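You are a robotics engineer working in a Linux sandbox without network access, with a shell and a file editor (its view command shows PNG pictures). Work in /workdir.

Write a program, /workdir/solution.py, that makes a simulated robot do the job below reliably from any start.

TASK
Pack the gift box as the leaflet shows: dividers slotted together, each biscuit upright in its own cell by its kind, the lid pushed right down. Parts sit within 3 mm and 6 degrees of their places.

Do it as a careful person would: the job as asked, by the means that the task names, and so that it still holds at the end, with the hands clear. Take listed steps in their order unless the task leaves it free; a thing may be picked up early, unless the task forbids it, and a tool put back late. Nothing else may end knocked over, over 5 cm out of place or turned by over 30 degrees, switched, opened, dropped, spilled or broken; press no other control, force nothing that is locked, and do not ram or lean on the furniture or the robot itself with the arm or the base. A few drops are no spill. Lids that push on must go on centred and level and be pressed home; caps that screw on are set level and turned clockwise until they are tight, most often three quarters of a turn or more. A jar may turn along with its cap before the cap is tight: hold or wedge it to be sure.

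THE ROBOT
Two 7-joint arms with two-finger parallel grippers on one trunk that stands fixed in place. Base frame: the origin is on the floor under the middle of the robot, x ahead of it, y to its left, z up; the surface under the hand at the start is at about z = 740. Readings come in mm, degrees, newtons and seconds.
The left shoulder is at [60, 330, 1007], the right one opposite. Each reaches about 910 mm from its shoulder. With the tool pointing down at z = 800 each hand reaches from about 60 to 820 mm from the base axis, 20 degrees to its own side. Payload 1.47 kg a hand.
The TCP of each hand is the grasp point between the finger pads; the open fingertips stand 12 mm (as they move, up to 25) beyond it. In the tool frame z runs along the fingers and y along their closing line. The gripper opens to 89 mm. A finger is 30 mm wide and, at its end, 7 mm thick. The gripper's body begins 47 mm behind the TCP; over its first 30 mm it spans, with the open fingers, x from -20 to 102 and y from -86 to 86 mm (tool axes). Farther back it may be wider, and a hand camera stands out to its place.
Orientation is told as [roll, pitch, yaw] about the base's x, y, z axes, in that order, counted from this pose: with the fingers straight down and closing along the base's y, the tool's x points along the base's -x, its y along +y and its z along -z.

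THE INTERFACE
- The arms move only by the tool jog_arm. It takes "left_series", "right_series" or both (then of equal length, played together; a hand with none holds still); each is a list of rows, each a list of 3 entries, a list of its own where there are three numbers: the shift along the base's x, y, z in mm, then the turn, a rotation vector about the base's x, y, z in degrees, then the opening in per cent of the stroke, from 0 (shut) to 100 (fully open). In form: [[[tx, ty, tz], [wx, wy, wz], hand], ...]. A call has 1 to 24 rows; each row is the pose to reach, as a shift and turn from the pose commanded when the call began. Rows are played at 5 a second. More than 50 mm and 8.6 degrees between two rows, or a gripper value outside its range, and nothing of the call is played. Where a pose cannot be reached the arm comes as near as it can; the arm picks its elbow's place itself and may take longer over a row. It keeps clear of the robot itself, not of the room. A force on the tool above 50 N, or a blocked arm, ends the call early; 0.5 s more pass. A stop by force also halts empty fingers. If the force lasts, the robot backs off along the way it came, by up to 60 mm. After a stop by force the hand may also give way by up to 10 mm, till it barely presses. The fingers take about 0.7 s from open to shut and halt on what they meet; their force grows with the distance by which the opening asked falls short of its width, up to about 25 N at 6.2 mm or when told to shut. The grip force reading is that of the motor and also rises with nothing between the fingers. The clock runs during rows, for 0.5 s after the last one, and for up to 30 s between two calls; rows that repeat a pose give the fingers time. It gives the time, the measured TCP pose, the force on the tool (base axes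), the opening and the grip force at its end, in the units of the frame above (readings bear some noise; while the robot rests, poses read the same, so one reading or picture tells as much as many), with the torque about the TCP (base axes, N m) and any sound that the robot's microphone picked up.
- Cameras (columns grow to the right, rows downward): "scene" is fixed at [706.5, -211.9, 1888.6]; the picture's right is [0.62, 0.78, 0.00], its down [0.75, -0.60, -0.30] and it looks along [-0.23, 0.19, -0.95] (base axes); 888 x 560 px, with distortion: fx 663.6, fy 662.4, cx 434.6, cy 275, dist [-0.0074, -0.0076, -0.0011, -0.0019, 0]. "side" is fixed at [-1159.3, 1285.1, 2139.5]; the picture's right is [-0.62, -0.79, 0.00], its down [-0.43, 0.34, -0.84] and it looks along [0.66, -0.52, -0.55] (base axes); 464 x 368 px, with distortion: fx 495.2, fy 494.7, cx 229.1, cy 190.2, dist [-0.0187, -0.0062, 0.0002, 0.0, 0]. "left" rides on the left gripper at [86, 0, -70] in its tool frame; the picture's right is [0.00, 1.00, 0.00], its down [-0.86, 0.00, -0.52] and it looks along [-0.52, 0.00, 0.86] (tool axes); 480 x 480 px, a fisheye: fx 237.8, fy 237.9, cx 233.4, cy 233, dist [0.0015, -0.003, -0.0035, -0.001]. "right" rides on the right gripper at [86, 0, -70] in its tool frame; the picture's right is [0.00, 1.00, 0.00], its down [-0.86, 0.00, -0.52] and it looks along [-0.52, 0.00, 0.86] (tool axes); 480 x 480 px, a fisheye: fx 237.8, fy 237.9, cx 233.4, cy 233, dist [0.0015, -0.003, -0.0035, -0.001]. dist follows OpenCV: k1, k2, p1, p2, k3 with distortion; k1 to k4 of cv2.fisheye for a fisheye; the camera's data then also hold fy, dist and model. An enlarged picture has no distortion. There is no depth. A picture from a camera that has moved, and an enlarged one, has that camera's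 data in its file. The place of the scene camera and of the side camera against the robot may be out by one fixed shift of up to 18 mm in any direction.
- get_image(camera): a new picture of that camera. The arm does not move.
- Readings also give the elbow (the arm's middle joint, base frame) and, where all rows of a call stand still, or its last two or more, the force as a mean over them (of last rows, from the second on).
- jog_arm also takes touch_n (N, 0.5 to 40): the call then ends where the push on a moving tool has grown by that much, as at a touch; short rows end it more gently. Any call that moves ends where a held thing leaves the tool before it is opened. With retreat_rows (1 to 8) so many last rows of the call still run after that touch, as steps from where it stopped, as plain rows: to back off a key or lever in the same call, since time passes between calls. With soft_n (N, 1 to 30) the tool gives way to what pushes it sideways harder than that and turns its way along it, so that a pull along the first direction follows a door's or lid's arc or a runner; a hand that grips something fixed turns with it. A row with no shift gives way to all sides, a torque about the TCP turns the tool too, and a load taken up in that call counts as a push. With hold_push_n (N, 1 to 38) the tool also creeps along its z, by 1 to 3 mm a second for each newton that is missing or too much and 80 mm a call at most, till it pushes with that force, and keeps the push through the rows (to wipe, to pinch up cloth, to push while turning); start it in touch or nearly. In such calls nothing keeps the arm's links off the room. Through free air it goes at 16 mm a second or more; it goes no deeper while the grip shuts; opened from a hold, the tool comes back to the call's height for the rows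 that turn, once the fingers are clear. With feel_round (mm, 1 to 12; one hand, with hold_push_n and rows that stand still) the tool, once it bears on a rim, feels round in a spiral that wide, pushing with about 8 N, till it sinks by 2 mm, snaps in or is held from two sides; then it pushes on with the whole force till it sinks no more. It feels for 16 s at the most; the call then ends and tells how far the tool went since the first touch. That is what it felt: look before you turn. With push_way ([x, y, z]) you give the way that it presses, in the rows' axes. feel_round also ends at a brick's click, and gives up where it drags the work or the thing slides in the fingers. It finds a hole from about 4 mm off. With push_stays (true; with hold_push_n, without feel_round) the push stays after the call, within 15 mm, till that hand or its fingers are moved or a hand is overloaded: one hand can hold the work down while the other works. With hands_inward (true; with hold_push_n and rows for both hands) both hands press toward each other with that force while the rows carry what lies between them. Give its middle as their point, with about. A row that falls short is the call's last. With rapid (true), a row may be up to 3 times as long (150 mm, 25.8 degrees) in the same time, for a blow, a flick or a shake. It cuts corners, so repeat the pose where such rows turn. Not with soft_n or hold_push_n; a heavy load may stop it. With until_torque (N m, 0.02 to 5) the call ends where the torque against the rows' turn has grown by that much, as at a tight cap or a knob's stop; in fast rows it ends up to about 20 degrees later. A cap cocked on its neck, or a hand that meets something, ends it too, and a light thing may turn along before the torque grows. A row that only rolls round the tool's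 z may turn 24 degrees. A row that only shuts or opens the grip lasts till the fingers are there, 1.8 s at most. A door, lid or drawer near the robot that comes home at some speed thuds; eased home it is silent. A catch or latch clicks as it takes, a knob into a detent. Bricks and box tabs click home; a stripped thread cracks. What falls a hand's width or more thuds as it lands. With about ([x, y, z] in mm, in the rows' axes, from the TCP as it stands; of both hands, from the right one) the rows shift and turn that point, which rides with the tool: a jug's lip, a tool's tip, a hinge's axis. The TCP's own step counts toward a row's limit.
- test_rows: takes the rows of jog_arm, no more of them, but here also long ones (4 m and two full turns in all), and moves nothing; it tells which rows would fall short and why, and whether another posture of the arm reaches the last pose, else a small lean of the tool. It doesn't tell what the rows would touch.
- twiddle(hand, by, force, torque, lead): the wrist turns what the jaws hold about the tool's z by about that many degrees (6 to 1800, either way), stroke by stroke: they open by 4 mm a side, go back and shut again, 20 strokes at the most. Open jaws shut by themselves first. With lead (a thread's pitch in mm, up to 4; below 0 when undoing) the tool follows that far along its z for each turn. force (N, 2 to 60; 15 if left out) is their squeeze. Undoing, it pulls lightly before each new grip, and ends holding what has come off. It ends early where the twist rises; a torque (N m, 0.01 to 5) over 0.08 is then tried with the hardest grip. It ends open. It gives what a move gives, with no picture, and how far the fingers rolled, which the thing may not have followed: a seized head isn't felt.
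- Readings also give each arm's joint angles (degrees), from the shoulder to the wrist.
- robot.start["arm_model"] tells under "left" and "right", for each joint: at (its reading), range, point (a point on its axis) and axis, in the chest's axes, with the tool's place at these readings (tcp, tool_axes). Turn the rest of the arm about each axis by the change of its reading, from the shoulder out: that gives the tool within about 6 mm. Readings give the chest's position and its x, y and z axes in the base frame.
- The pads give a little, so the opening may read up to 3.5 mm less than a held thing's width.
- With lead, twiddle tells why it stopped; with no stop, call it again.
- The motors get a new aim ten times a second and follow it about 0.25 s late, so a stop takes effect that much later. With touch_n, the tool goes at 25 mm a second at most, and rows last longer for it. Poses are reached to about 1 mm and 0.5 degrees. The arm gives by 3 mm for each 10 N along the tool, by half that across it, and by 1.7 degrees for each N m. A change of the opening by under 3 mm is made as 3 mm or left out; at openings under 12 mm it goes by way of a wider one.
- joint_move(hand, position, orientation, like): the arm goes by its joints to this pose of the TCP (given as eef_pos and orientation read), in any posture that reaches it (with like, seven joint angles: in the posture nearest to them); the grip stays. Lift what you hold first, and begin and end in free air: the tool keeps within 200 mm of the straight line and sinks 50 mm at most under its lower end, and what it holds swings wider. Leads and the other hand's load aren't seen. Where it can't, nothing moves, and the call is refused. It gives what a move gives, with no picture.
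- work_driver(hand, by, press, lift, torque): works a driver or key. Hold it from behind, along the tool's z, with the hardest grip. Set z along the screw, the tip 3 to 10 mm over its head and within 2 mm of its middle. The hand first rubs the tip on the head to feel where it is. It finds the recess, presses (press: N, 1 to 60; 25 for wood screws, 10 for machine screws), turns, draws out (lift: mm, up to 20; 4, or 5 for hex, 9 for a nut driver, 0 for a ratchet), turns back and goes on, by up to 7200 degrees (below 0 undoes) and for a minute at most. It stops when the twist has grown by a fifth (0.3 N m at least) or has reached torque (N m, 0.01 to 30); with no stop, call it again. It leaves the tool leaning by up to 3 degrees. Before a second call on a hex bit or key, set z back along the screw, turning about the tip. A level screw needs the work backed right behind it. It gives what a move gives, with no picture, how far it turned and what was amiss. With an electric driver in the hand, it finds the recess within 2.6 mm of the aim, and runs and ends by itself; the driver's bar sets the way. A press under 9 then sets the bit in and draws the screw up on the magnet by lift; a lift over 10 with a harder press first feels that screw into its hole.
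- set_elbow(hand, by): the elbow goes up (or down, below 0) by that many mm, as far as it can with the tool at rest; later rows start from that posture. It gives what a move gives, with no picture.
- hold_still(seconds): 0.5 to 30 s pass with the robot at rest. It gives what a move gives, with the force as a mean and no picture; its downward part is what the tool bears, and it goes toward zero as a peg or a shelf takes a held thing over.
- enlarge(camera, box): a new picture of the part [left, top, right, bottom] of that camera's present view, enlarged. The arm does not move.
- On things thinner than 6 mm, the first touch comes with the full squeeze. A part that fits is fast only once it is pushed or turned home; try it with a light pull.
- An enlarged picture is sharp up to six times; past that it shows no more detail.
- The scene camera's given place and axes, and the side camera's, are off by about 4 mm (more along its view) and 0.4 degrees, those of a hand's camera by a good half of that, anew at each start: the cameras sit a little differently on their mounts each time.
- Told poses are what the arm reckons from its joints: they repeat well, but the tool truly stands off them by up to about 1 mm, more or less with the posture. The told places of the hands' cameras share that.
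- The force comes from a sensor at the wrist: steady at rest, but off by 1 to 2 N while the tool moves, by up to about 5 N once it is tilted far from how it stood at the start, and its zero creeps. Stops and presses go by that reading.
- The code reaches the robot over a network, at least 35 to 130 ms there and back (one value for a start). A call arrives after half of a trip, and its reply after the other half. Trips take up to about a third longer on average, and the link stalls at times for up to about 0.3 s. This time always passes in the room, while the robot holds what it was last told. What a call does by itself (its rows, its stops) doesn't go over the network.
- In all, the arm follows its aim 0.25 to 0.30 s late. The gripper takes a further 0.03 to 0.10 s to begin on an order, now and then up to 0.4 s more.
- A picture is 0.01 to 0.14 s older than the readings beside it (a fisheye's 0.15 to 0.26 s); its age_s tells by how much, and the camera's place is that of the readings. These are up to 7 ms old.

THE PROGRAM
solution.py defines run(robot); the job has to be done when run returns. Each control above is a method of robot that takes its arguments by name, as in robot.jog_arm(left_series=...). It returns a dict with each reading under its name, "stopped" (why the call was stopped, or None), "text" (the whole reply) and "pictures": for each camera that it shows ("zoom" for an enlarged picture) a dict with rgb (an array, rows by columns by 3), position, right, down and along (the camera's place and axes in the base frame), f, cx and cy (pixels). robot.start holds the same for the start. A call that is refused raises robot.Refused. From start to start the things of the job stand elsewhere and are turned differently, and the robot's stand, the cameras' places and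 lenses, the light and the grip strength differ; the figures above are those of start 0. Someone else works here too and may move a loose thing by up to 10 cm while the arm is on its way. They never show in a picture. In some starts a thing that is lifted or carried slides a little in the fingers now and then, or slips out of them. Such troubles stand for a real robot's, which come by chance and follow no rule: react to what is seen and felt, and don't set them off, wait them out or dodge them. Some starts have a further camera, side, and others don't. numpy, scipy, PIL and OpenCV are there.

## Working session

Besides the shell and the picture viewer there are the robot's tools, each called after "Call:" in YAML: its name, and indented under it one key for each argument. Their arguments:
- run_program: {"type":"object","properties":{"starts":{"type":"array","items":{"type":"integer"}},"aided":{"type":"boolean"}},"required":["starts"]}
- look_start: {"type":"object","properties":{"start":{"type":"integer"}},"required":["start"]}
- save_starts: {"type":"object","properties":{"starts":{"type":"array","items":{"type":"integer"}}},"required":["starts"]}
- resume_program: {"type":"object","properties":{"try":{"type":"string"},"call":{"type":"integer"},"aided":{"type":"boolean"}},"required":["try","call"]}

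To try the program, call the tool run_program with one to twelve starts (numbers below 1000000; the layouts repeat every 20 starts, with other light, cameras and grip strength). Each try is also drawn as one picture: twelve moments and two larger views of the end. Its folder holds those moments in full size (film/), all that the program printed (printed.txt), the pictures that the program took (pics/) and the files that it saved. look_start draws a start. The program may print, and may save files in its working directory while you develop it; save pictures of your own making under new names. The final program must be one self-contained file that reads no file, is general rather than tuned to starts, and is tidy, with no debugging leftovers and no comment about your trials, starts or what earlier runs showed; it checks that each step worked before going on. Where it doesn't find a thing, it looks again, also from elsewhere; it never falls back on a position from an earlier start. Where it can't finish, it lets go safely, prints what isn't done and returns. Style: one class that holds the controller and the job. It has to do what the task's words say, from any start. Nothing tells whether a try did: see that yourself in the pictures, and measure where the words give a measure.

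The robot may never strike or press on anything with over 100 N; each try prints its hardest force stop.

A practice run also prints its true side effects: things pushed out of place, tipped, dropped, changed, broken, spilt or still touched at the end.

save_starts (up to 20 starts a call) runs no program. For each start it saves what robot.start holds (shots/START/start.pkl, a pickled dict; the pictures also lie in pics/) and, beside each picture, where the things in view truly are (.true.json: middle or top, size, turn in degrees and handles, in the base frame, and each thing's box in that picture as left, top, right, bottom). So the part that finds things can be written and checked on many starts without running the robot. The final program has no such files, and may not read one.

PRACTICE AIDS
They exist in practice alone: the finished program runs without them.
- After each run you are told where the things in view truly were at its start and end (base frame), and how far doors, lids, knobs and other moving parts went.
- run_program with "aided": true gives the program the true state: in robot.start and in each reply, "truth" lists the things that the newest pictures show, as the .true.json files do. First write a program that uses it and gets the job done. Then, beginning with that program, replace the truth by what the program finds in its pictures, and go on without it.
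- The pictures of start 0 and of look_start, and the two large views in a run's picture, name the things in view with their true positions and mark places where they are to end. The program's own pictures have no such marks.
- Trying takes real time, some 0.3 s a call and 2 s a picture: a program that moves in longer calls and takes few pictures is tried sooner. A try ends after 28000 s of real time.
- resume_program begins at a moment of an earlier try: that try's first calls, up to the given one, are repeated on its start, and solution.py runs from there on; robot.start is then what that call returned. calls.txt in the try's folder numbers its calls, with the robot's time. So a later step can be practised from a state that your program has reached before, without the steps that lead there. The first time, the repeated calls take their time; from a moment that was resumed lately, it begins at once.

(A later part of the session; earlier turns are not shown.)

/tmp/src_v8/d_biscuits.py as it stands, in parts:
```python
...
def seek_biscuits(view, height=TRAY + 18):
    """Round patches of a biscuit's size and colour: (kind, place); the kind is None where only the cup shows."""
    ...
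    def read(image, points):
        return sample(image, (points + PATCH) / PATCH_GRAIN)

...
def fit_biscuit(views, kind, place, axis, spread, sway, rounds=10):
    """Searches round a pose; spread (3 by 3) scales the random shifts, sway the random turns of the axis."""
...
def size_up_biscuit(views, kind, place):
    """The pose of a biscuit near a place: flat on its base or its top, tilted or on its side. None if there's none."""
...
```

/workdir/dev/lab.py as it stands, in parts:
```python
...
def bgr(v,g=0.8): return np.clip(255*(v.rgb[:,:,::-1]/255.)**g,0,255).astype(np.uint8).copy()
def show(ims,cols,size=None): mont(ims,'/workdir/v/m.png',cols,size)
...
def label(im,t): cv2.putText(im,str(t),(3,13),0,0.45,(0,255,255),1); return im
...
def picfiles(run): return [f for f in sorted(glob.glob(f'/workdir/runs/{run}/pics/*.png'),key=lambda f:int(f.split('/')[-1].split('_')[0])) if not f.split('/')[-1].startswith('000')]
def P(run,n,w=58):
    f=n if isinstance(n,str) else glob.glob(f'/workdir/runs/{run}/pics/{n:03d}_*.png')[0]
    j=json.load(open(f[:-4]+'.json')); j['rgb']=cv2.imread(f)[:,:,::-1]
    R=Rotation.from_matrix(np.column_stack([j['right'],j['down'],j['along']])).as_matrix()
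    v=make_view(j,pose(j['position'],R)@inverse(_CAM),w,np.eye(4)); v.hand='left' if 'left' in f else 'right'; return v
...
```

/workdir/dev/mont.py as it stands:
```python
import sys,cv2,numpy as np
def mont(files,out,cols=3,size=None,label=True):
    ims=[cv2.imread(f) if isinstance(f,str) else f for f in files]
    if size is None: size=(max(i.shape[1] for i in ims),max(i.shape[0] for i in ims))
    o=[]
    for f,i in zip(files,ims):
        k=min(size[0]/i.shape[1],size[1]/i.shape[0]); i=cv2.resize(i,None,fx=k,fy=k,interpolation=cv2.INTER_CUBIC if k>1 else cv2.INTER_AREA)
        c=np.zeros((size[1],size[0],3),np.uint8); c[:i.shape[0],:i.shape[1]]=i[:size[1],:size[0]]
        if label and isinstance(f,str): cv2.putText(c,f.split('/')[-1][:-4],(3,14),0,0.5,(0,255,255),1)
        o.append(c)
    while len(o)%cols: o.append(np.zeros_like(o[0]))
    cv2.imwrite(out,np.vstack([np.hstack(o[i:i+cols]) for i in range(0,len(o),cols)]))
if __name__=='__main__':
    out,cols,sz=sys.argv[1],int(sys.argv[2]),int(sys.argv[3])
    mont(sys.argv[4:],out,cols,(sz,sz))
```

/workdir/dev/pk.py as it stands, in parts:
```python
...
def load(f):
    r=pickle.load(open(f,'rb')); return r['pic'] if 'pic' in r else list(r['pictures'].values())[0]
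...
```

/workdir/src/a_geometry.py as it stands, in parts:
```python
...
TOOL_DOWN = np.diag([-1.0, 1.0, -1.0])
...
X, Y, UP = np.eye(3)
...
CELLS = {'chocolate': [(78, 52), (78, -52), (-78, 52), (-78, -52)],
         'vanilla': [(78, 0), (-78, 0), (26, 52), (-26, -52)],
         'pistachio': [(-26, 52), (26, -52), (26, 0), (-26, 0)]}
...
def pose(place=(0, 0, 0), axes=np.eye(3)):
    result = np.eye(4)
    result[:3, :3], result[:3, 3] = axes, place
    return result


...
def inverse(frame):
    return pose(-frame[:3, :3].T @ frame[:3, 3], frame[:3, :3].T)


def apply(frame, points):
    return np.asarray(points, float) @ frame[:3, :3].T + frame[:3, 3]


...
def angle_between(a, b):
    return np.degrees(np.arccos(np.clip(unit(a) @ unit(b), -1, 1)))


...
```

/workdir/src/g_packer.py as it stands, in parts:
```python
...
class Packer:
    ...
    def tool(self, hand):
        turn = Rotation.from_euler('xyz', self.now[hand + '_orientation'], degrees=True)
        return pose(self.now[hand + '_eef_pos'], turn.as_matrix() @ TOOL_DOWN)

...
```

View /workdir/v/m.png

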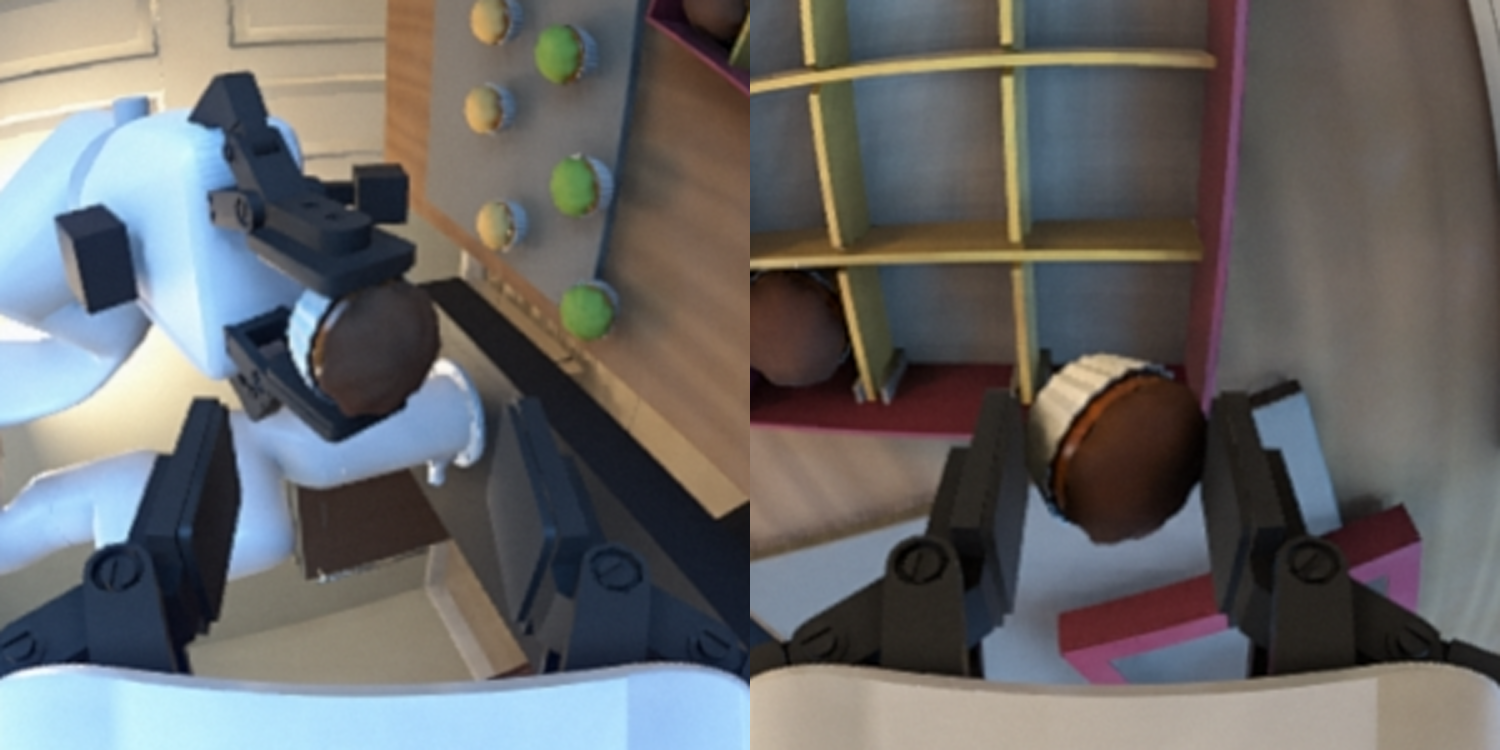

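```bash
cd /workdir && cat src/b_pictures.py; cat > /tmp/a.py <<'E'
exec(open('/workdir/dev/lab.py').read())
for n in (277,279,281,284,286,289,304):
    v=P('033_start312',n)
    ps=seek_biscuits(v)
    print(n,[(k and k[:4],*np.round(p[:2]).astype(int).tolist()) for k,p in ps])
    for k,p in ps:
        if k in('chocolate',None):
            b=size_up_biscuit([v],k,p)
            print('   ',k,p,b and (b.place,b.axis,round(b.score,2)))
E
python3 /tmp/a.py
```

```text
# ---------------------------------------------------------------- pictures

def make_view(picture, tool, opening, mount):
    """A hand camera's picture with its geometry; mount corrects the camera's told pose."""
    axes = Rotation.from_matrix(np.column_stack([picture['right'], picture['down'], picture['along']]))
    told = pose(picture['position'], axes.as_matrix())
    view = SimpleNamespace(told=told, camera=told @ mount, tool=tool, opening=opening,
                           rgb=cv2.GaussianBlur(picture['rgb'].astype(np.float32), (0, 0), 0.6),
                           focal=np.array([picture['f'], picture['fy']]),
                           centre=np.array([picture['cx'], picture['cy']]), lens=picture['dist'])
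    view.eye = view.camera[:3, 3]
    free = np.zeros(view.rgb.shape[:2], np.uint8)
    cv2.circle(free, tuple(np.int32(view.centre)), 250, 1, -1)
    free[int(view.centre[1]) + 130:] = 0
    tip, half = fingertip(opening), opening / 2
    for side in (1, -1):
        for part in (((tip, 8), (tip - 38, 13)), ((tip - 36, 22), (-47, max(22, 58 - half)))):
            corners = [(x, side * (half + y), z) for x in (-15, 16) for z, thick in part for y in (0, thick)]
            cv2.fillConvexPoly(free, cv2.convexHull(np.int32(project(view, apply(tool, corners)) + 0.5)), 0)
    view.free = free.astype(np.float32)
    return view


def align(view, box):
    """Corrects a view's camera so that the box, as measured in that view, comes to lie in this frame."""
    view.camera = box @ inverse(view.box) @ view.camera
    view.eye = view.camera[:3, 3]


def lens_factor(view, angle):
    return np.polyval([*view.lens[::-1], 1], angle ** 2)


def project(view, points):
    local = apply(inverse(view.camera), points)
    radius = np.linalg.norm(local[..., :2], axis=-1) + 1e-9
    angle = np.minimum(np.arctan2(radius, local[..., 2]), 1.35)
    return local[..., :2] * (angle * lens_factor(view, angle) / radius)[..., None] * view.focal + view.centre


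def sight(view, pixels):
    """The unit rays through these pixels, in the base frame."""
    flat = (pixels - view.centre) / view.focal
    angle = bent = np.linalg.norm(flat, axis=-1) + 1e-12
    for _ in range(4):
        angle = bent / lens_factor(view, angle)
    local = np.concatenate([flat * (np.sin(angle) / bent)[..., None], np.cos(angle)[..., None]], -1)
    return local @ view.camera[:3, :3].T


def sample(image, pixels):
    pixels = np.asarray(pixels, np.float32)
    values = cv2.remap(image, pixels.reshape(-1, pixels.shape[-2], 2), None, cv2.INTER_LINEAR)
    return values.reshape(pixels.shape[:-1] + image.shape[2:])


def colours(rgb):
    """Brightness, warmth (blue to red) and tint (green to magenta), all as logarithms.

    Shade and the light's colour move the first two, but hardly the tint."""
    red, green, blue = np.moveaxis(np.log(rgb + 6), -1, 0)
    return np.stack([(red + green + blue) / 3, red - blue, red + blue - 2 * green], -1)


def plan(view, height, middle, reach, grain):
    """The picture laid out on a level plane: its points, their colours and which are seen."""
    steps = np.arange(-reach, reach + grain / 2, grain)
    x, y = np.meshgrid(middle[0] + steps, middle[1] + steps)
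    points = np.dstack([x, y, np.full_like(x, height)])
    pixels = project(view, points)
    return points, colours(sample(view.rgb, pixels)), sample(view.free, pixels) > 0.99
277 [('choc', 730, 117), ('pist', 428, 165), (None, 228, 167), ('vani', 260, 167), ('pist', 336, 181), (None, 716, 193), ('pist', 578, 201), ('pist', 500, 207), (None, 112, 271), ('vani', 424, 293), ('vani', 500, 293), ('vani', 616, 293), ('vani', 346, 317), (None, 148, 325), ('choc', 286, 373)]
    chocolate [730.2 116.9 768. ] (array([744.03, 103.99, 764.28]), array([-0.37,  0.79, -0.49]), np.float64(0.55))
    None [228.2 166.9 768. ] (array([239.27, 167.44, 756.71]), array([ 0.26, -0.95, -0.17]), np.float64(0.45))
    None [716.2 192.9 768. ] None
    None [112.2 270.9 768. ] None
    None [148.2 324.9 768. ] None
    chocolate [286.2 372.9 768. ] None
279 [('choc', 732, 117), (None, 884, 181), (None, 720, 195), ('pist', 578, 201), ('vani', 422, 293), ('vani', 498, 293), ('vani', 614, 293)]
    chocolate [731.8 117.2 768. ] (array([733.92,  99.07, 773.66]), array([-0.51,  0.67, -0.54]), np.float64(0.58))
    None [883.8 181.2 768. ] None
    None [719.8 195.2 768. ] None
281 [('vani', 216, 261), (None, 80, 277), ('vani', 424, 293), ('vani', 500, 293), (None, 134, 313), ('vani', 346, 317), (None, 136, 335), (None, 78, 395), ('vani', 250, 501)]
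    None [ 79.8 276.7 768. ] None
    None [133.8 312.7 768. ] None
    None [135.8 334.7 768. ] None
    None [ 77.8 394.7 768. ] None
284 [('choc', 698, -74), ('choc', 394, -58), ('choc', 580, -52), (None, 500, -42), (None, 448, -36), ('choc', 380, -26), ('vani', 474, -14), ('choc', 586, -12), ('vani', 856, 8), (None, 504, 10), ('vani', 536, 28), ('vani', 484, 34), ('choc', 756, 42), (None, 510, 60), ('choc', 594, 62), ('choc', 718, 64), ('choc', 534, 74), ('vani', 752, 86), ('choc', 786, 116), ('choc', 736, 122), ('pist', 430, 166), (None, 712, 178), ('pist', 338, 180), ('pist', 580, 200), ('pist', 504, 206), ('vani', 426, 294), ('vani', 502, 294), ('vani', 618, 294), ('vani', 346, 320), ('choc', 288, 370)]
    chocolate [698.1 -74.1 768. ] (array([703.97, -87.33, 777.73]), array([-0.3 ,  0.81, -0.5 ]), np.float64(0.62))
    chocolate [394.1 -58.1 768. ] (array([406.86, -34.37, 771.18]), array([0., 0., 1.]), np.float64(0.66))
    chocolate [580.1 -52.1 768. ] (array([559.18, -53.68, 772.29]), array([ 0.9 , -0.35,  0.27]), np.float64(0.77))
    None [500.1 -42.1 768. ] (array([494.96, -38.71, 773.88]), array([-0.73,  0.66, -0.19]), np.float64(0.6))
    None [448.1 -36.1 768. ] (array([441.39, -41.82, 763.13]), array([-0.92, -0.35,  0.19]), np.float64(0.64))
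    chocolate [380.1 -26.1 768. ] (array([406.52, -34.68, 769.96]), array([0., 0., 1.]), np.float64(0.67))
    chocolate [586.1 -12.1 768. ] None
    None [504.1   9.9 768. ] (array([501.31,  13.76, 795.04]), array([-0.73,  0.67, -0.11]), np.float64(0.56))
    chocolate [756.1  41.9 768. ] (array([742.82,  59.06, 771.63]), array([ 0.11, -0.99,  0.12]), np.float64(0.81))
    None [510.1  59.9 768. ] (array([505.17,  58.12, 795.87]), array([-0.83,  0.56, -0.03]), np.float64(0.5))
    chocolate [594.1  61.9 768. ] (array([570.39,  61.35, 774.57]), array([0.61, 0.78, 0.09]), np.float64(0.55))
    chocolate [718.1  63.9 768. ] (array([732.68,  60.93, 776.05]), array([-0.69, -0.59, -0.42]), np.float64(0.9))
    chocolate [534.1  73.9 768. ] None
    chocolate [786.1 115.9 768. ] (array([774.12, 108.66, 761.38]), array([0.64, 0.51, 0.57]), np.float64(0.7))
    chocolate [736.1 121.9 768. ] (array([743.95, 109.19, 788.58]), array([-0.22,  0.98,  0.01]), np.float64(0.88))
    None [712.1 177.9 768. ] None
    chocolate [288.1 369.9 768. ] None
286 [('choc', 899, -84), ('choc', 1017, -84), ('vani', 995, -70), ('vani', 963, -48), ('choc', 927, -24), ('vani', 837, -22), ('vani', 815, -16), ('choc', 1001, 28), ('choc', 745, 36), ('vani', 881, 46), ('choc', 719, 68), ('choc', 1023, 76), ('vani', 745, 78), ('choc', 919, 78), ('choc', 1043, 118), ('choc', 737, 122), ('vani', 843, 146), ('choc', 947, 146), ('pist', 429, 166), (None, 723, 188), ('pist', 579, 202), ('pist', 503, 206), ('vani', 425, 294), ('vani', 501, 294), ('vani', 617, 294), ('vani', 345, 320), ('choc', 283, 378), ('vani', 997, 536), ('vani', 309, 562)]
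    chocolate [898.9 -84.  768. ] None
    chocolate [1016.9  -84.   768. ] None
    chocolate [926.9 -24.  768. ] None
    chocolate [1000.9   28.   768. ] None
    chocolate [744.9  36.  768. ] (array([743.17,  54.13, 756.49]), array([ 0.  , -0.93,  0.38]), np.float64(0.6))
    chocolate [718.9  68.  768. ] (array([730.64,  59.07, 765.98]), array([-0.91, -0.4 , -0.14]), np.float64(0.88))
    chocolate [1022.9   76.   768. ] None
    chocolate [918.9  78.  768. ] None
    chocolate [1042.9  118.   768. ] None
    chocolate [736.9 122.  768. ] (array([755.87, 101.81, 749.73]), array([ 0.29,  0.86, -0.43]), np.float64(0.63))
    chocolate [946.9 146.  768. ] None
    None [722.9 188.  768. ] None
    chocolate [282.9 378.  768. ] None
289 [(None, 768, -617), (None, 488, -583), (None, 346, -581), ('vani', 78, -383), ('vani', 104, -377), ('vani', 142, -323), ('vani', 534, -317), ('vani', 456, -299), ('vani', 492, -299), ('vani', 538, -287), (None, 248, -277), (None, 102, -269), (None, 80, -265), ('vani', 718, -227), ('choc', 692, -151)]
    None [ 768.  -617.3  768. ] None
    None [ 488.  -583.3  768. ] None
    None [ 346.  -581.3  768. ] None
    None [ 248.  -277.3  768. ] (array([ 250.88, -273.45,  794.28]), array([ 0.23, -0.97, -0.09]), np.float64(0.44))
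    None [ 102.  -269.3  768. ] None
    None [  80.  -265.3  768. ] None
    chocolate [ 692.  -151.3  768. ] (array([ 702.48, -138.4 ,  772.56]), array([-0.33, -0.79, -0.51]), np.float64(0.55))
304 [('choc', 732, 118), ('pist', 428, 166), (None, 228, 168), ('pist', 336, 182), (None, 708, 188), ('pist', 578, 200), ('pist', 502, 206), (None, 112, 272), ('vani', 426, 292), ('vani', 502, 292), ('vani', 616, 292), (None, 144, 302), ('vani', 346, 318), (None, 148, 326), ('choc', 286, 374), (None, 108, 382)]
    chocolate [732.1 117.8 768. ] (array([747.11, 101.24, 763.31]), array([-0.22,  0.88, -0.42]), np.float64(0.51))
    None [228.1 167.8 768. ] (array([235.68, 166.7 , 750.44]), array([ 0.31, -0.94, -0.15]), np.float64(0.45))
    None [708.1 187.8 768. ] None
    None [112.1 271.8 768. ] None
    None [144.1 301.8 768. ] None
    None [148.1 325.8 768. ] None
    chocolate [286.1 373.8 768. ] (array([273.29, 383.  , 736.04]), array([-0.5 ,  0.18,  0.85]), np.float64(0.51))
    None [108.1 381.8 768. ] None
```

```bash
cd /workdir && ls shots | head -50 | tr '\n' ' '; ls shots/0 shots/0/pics; python3 - <<'E'
import glob,cv2,sys
sys.path.insert(0,'dev')
from mont import mont
ims=[]
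for s in range(20):
    f=glob.glob(f'shots/{s}/pics/*scene.png')
    if not f: continue
    im=cv2.resize(cv2.imread(f[0]),(480,303),interpolation=cv2.INTER_AREA); cv2.putText(im,str(s),(3,15),0,0.55,(0,255,255),2); ims.append(im)
mont(ims,'v/m.png',4,None)
E
```

```text
0 1 10 11 12 13 14 15 16 17 18 19 2 3 4 5 6 7 8 9 shots/0:
pics
start.pkl

shots/0/pics:
000_left.json
000_left.png
000_left.true.json
000_right.json
000_right.png
000_right.true.json
000_scene.json
000_scene.png
000_scene.true.json
000_side.json
000_side.png
000_side.true.json
```

View /workdir/v/m.png

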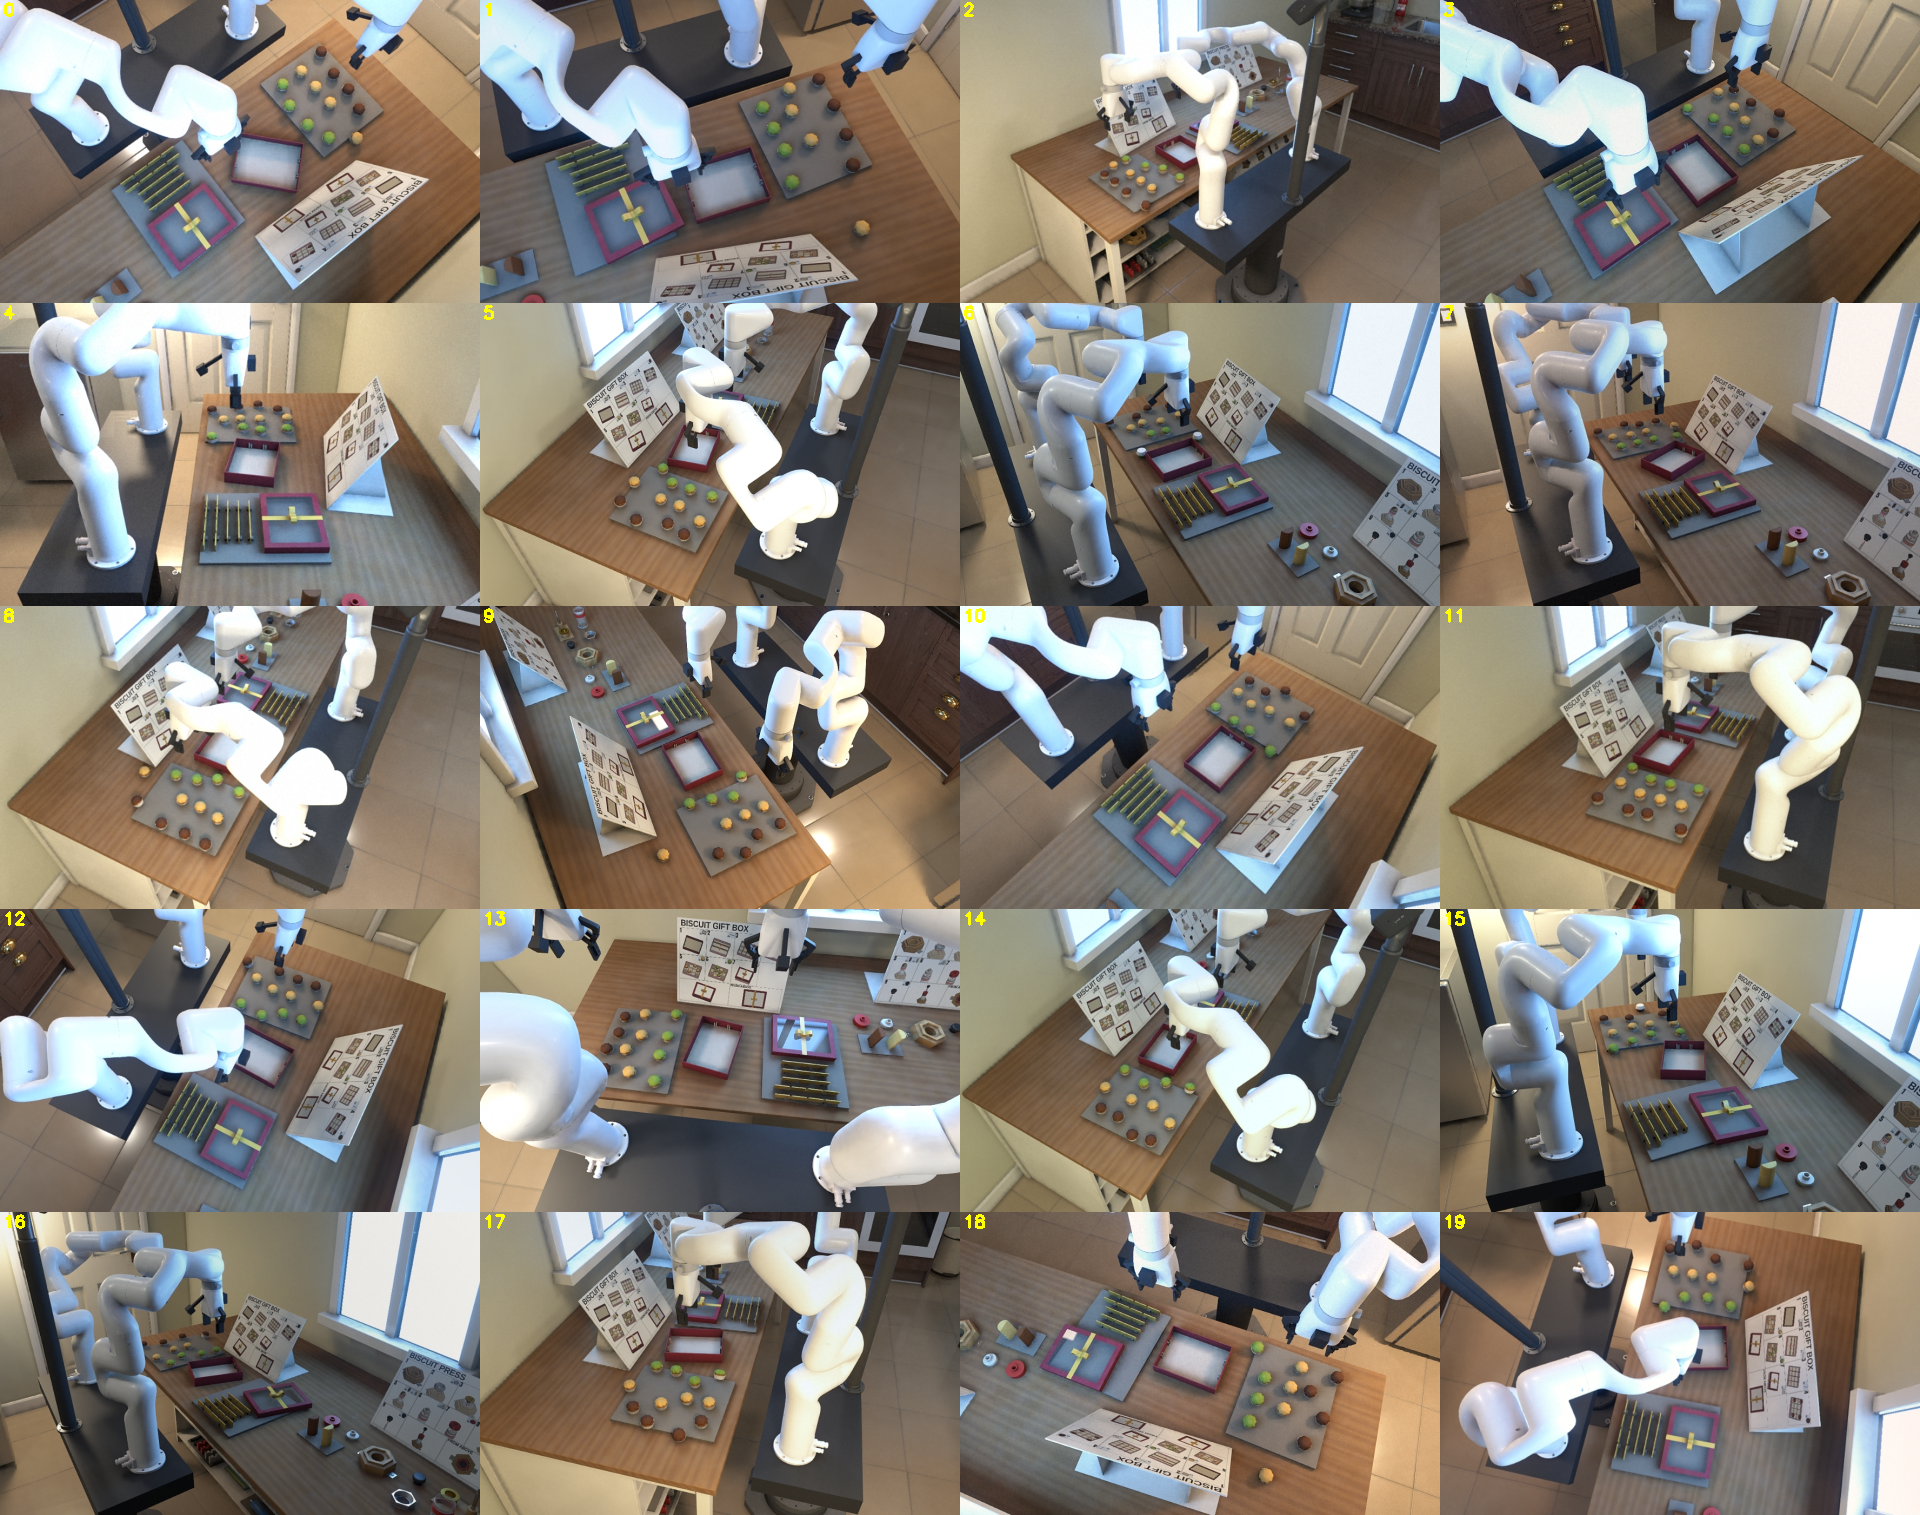

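```bash
cd /workdir && python3 - <<'E'
import json,glob
for s in range(20):
    T={}
    for f in glob.glob(f'shots/{s}/pics/*.true.json'):
        j=json.load(open(f))
        for t in (j if isinstance(j,list) else j.get('things',j)):
            T[(t['name'],tuple(t.get('middle',t.get('top',[0]))))]=t
    names=sorted({k[0] for k in T})
    if s==0: print(names)
    box=[k[1] for k in T if k[0]=='gift box'][0]
    print(s,box,[(k[0],round(k[1][0]),round(k[1][1]-box[1])) for k in T if 'biscuit' not in k[0] and 'short' not in k[0] and k[0]!='gift box'])
E
cat > /tmp/b.py <<'E'
exec(open('/workdir/dev/lab.py').read())
from multiprocessing import Pool
def one(f):
    j=json.load(open(f[:-4]+'.json'))
    if not 890<j['position'][2]<915: return None
    v=P(None,f,39)
    held=v.tool@inverse(pose((0,0,21),TOOL_DOWN))
    best=max((fit_biscuit([v],k,held[:3,3],held[:3,2],np.eye(3)*1.5,0,4) for k in CELLS),key=lambda b:b.score)
    if best.score<0.2: return None
    flat=fit_biscuit([v],best.kind,held[:3,3],held[:3,2],np.eye(3)*2,0)
    free=fit_biscuit([v],best.kind,held[:3,3],held[:3,2],np.eye(3)*2,20,14)
    return f,best.kind,flat.score,free.score,free.axis@v.tool[:3,:3],apply(inverse(v.tool),free.place),apply(inverse(v.tool),flat.place)
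if __name__=='__main__':
    fs=sum([picfiles(r.split('/')[-1]) for r in sorted(glob.glob('/workdir/runs/03[23]_*'))],[])
    R=[r for r in Pool(8).map(one,fs,20) if r]
    pickle.dump(R,open('/tmp/inhand.pkl','wb'))
    print(len(R))
    for r in sorted(R,key=lambda r:r[4][2])[::-1][:40]: print(r[0][14:],r[1],'%.2f %.2f'%r[2:4],'%.0f'%angle_between(r[4],-UP),r[4],r[5],r[6])
    a=np.array([r[4] for r in R]); print(np.percentile(a,[1,5,50,95,99],axis=0))
E
nproc; time python3 /tmp/b.py
```

```text
['chocolate sandwich biscuit', 'gift box', 'long divider', 'pistachio sandwich biscuit', 'short divider', 'vanilla sandwich biscuit']
2
281
032_start310/pics/323_left.png vanilla 0.66 0.81 107 [0.34 0.9  0.28] [-1.89 -1.72 23.11] [ 1.5  -0.94 21.23]
032_start307/pics/394_left.png vanilla 0.77 0.95 95 [ 0.12 -0.99  0.09] [-2.3   0.5  22.84] [ 0.86 -0.63 20.76]
032_start300/pics/398_left.png vanilla 0.66 0.83 95 [0.21 0.97 0.09] [-0.31  0.83 25.33] [ 4.14  0.62 22.55]
032_start310/pics/347_left.png vanilla 0.65 0.89 91 [0.11 0.99 0.02] [-1.22 -2.46 20.3 ] [ 1.63 -0.46 19.45]
032_start311/pics/345_left.png vanilla 0.67 0.77 89 [ 0.23 -0.97 -0.01] [-4.86  1.48 20.15] [ 0.47  1.06 16.93]
033_start328/pics/384_left.png vanilla 0.67 0.82 85 [-0.04  1.   -0.08] [-2.63 -1.76 26.69] [ 3.98  1.21 20.1 ]
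033_start328/pics/435_left.png vanilla 0.69 0.88 85 [-0.04 -0.99 -0.09] [ 0.04  3.08 23.34] [ 5.32  0.89 18.56]
033_start313/pics/296_left.png vanilla 0.69 0.76 81 [ 0.83  0.53 -0.15] [-2.4  -0.53 24.36] [ 2.58  0.3  20.91]
033_start319/pics/409_left.png vanilla 0.73 0.81 79 [ 0.02 -0.98 -0.2 ] [-1.74  0.86 25.05] [ 2.57 -0.35 21.44]
033_start315/pics/303_right.png chocolate 0.46 1.02 77 [-0.23  0.95 -0.22] [-0.91  3.17 25.27] [-2.9   1.09 28.87]
032_start301/pics/321_left.png vanilla 0.67 0.72 77 [ 0.06  0.97 -0.23] [-3.6  -2.04 22.47] [ 0.66 -0.62 19.24]
033_start313/pics/321_left.png vanilla 0.69 0.74 75 [-0.11  0.96 -0.25] [-0.61  0.13 22.6 ] [ 1.8   0.92 20.87]
032_start307/pics/319_left.png vanilla 0.62 0.82 75 [-0.11  0.96 -0.26] [-1.75 -0.96 22.3 ] [ 1.34 -0.57 19.88]
032_start310/pics/273_left.png chocolate 0.45 0.59 70 [-0.3  -0.89 -0.34] [ 0.64  1.51 20.4 ] [ 5.23  0.09 16.09]
032_start308/pics/353_left.png vanilla 0.70 0.71 69 [ 0.22 -0.91 -0.35] [-6.28  1.75 24.38] [-2.41 -0.11 21.62]
033_start317/pics/314_left.png chocolate 0.53 0.79 69 [-0.31 -0.88 -0.36] [-1.63  1.62 22.66] [ 1.27  0.8  19.54]
033_start329/pics/306_left.png chocolate 0.48 0.67 69 [-0.35 -0.86 -0.36] [-1.5   3.56 21.83] [ 4.48  2.12 16.92]
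032_start311/pics/244_left.png chocolate 0.63 0.83 69 [-0.32  0.87 -0.37] [-3.48  0.25 19.45] [-2.93  0.87 18.74]
033_start330/pics/473_left.png vanilla 0.71 0.74 68 [ 0.69  0.62 -0.37] [-0.8  -1.42 24.11] [ 6.2  -2.86 18.18]
033_start329/pics/271_left.png chocolate 0.54 0.79 68 [-0.38 -0.85 -0.37] [-1.56  1.05 19.92] [ 0.48  0.85 18.54]
032_start301/pics/346_left.png vanilla 0.67 0.80 68 [-0.07  0.92 -0.37] [-2.75 -3.11 19.51] [ 2.08 -0.81 15.85]
033_start314/pics/318_left.png chocolate 0.71 0.92 68 [-0.39  0.84 -0.38] [-0.5  -0.77 18.57] [-2.36 -0.4  22.22]
033_start328/pics/507_left.png pistachio 0.78 0.86 67 [ 0.73  0.56 -0.39] [-2.37 -0.79 24.75] [ 3.31  0.38 22.34]
032_start308/pics/304_left.png chocolate 0.66 0.87 66 [-0.41  0.82 -0.4 ] [ 0.41 -0.59 16.15] [-2.05  0.02 20.59]
032_start311/pics/271_left.png chocolate 0.55 0.69 66 [-0.23 -0.89 -0.41] [-3.07  2.96 20.5 ] [ 0.34  1.91 17.4 ]
033_start317/pics/264_left.png chocolate 0.63 0.75 64 [-0.31 -0.85 -0.43] [-1.09  0.95 23.49] [ 0.93  0.83 21.86]
033_start318/pics/254_left.png chocolate 0.52 0.76 63 [-0.42 -0.79 -0.46] [-3.61  2.87 27.52] [ 0.09  2.75 23.74]
033_start317/pics/239_left.png chocolate 0.66 0.84 62 [-0.47 -0.75 -0.46] [-0.62  1.19 20.68] [ 1.23  0.94 19.3 ]
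033_start330/pics/302_left.png chocolate 0.71 0.80 62 [-0.39  0.79 -0.47] [-1.41 -0.9  23.03] [ 3.88 -2.49 19.83]
033_start321/pics/249_left.png chocolate 0.54 0.73 62 [-0.5  -0.72 -0.47] [-0.91  0.32 24.08] [-4.12  0.25 31.12]
033_start328/pics/309_left.png chocolate 0.61 0.86 61 [-0.25  0.84 -0.48] [ 2.12 -0.68 22.54] [ 4.16 -0.08 20.1 ]
032_start310/pics/395_left.png pistachio 0.78 0.85 60 [ 0.7   0.51 -0.5 ] [-6.82 -0.64 25.85] [-4.05 -0.08 24.16]
033_start328/pics/335_left.png chocolate 0.47 0.70 59 [-0.38 -0.77 -0.51] [ 5.63  1.3  17.48] [-6.27 -0.14 39.75]
032_start303/pics/233_left.png chocolate 0.63 0.65 59 [ 0.23  0.82 -0.52] [ 5.21 -1.15 15.43] [-6.49 -0.89 38.01]
033_start321/pics/279_left.png chocolate 0.67 0.85 59 [-0.38  0.76 -0.52] [-0.5  -1.05 21.89] [ 0.02 -0.68 21.67]
033_start329/pics/139_right.png chocolate 0.21 0.58 58 [-0.67  0.53 -0.53] [ 4.67 -0.97 23.91] [ 3.   -0.45 25.91]
032_start304/pics/113_right.png chocolate 0.21 0.53 58 [-0.58  0.62 -0.53] [ 4.26 -2.2  25.47] [ 6.57 -2.95 22.22]
032_start301/pics/244_left.png chocolate 0.68 0.74 58 [-0.2   0.82 -0.54] [-1.06 -1.54 19.35] [-0.55 -0.96 19.42]
032_start301/pics/271_left.png chocolate 0.50 0.70 57 [-0.3  -0.79 -0.54] [ 0.53  0.27 19.09] [ 0.28 -0.53 18.77]
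033_start312/pics/268_left.png chocolate 0.70 0.87 57 [-0.42  0.73 -0.54] [ 1.2  -1.92 24.51] [ 1.64 -1.77 24.41]
[[-0.55 -0.97 -1.  ]
 [-0.39 -0.75 -1.  ]
 [-0.08  0.03 -0.98]
 [ 0.33  0.82 -0.35]
 [ 0.71  0.97  0.04]]Traceback (most recent call last):
  File "<stdin>", line 11, in <module>
IndexError: tuple index out of range

real	2m42.338s
user	5m7.154s
sys	0m12.555s
```

```bash
cd /workdir && cat > /tmp/c.py <<'E'
exec(open('/workdir/dev/lab.py').read())
R=pickle.load(open('/tmp/inhand.pkl','rb'))
R=sorted(R,key=lambda r:r[4][2])[::-1]
ims=[]
for r in R[:24]+R[60::14]:
    v=P(None,r[0],39)
    im=cv2.resize(bgr(v)[215:345,170:300],None,fx=1.8,fy=1.8,interpolation=cv2.INTER_CUBIC)
    ims.append(label(im,r[0][23:26]+r[0][31:35]+' %.0f'%angle_between(r[4],-UP)))
show(ims,8)
E
python3 /tmp/c.py
```

```text
(no output)
```

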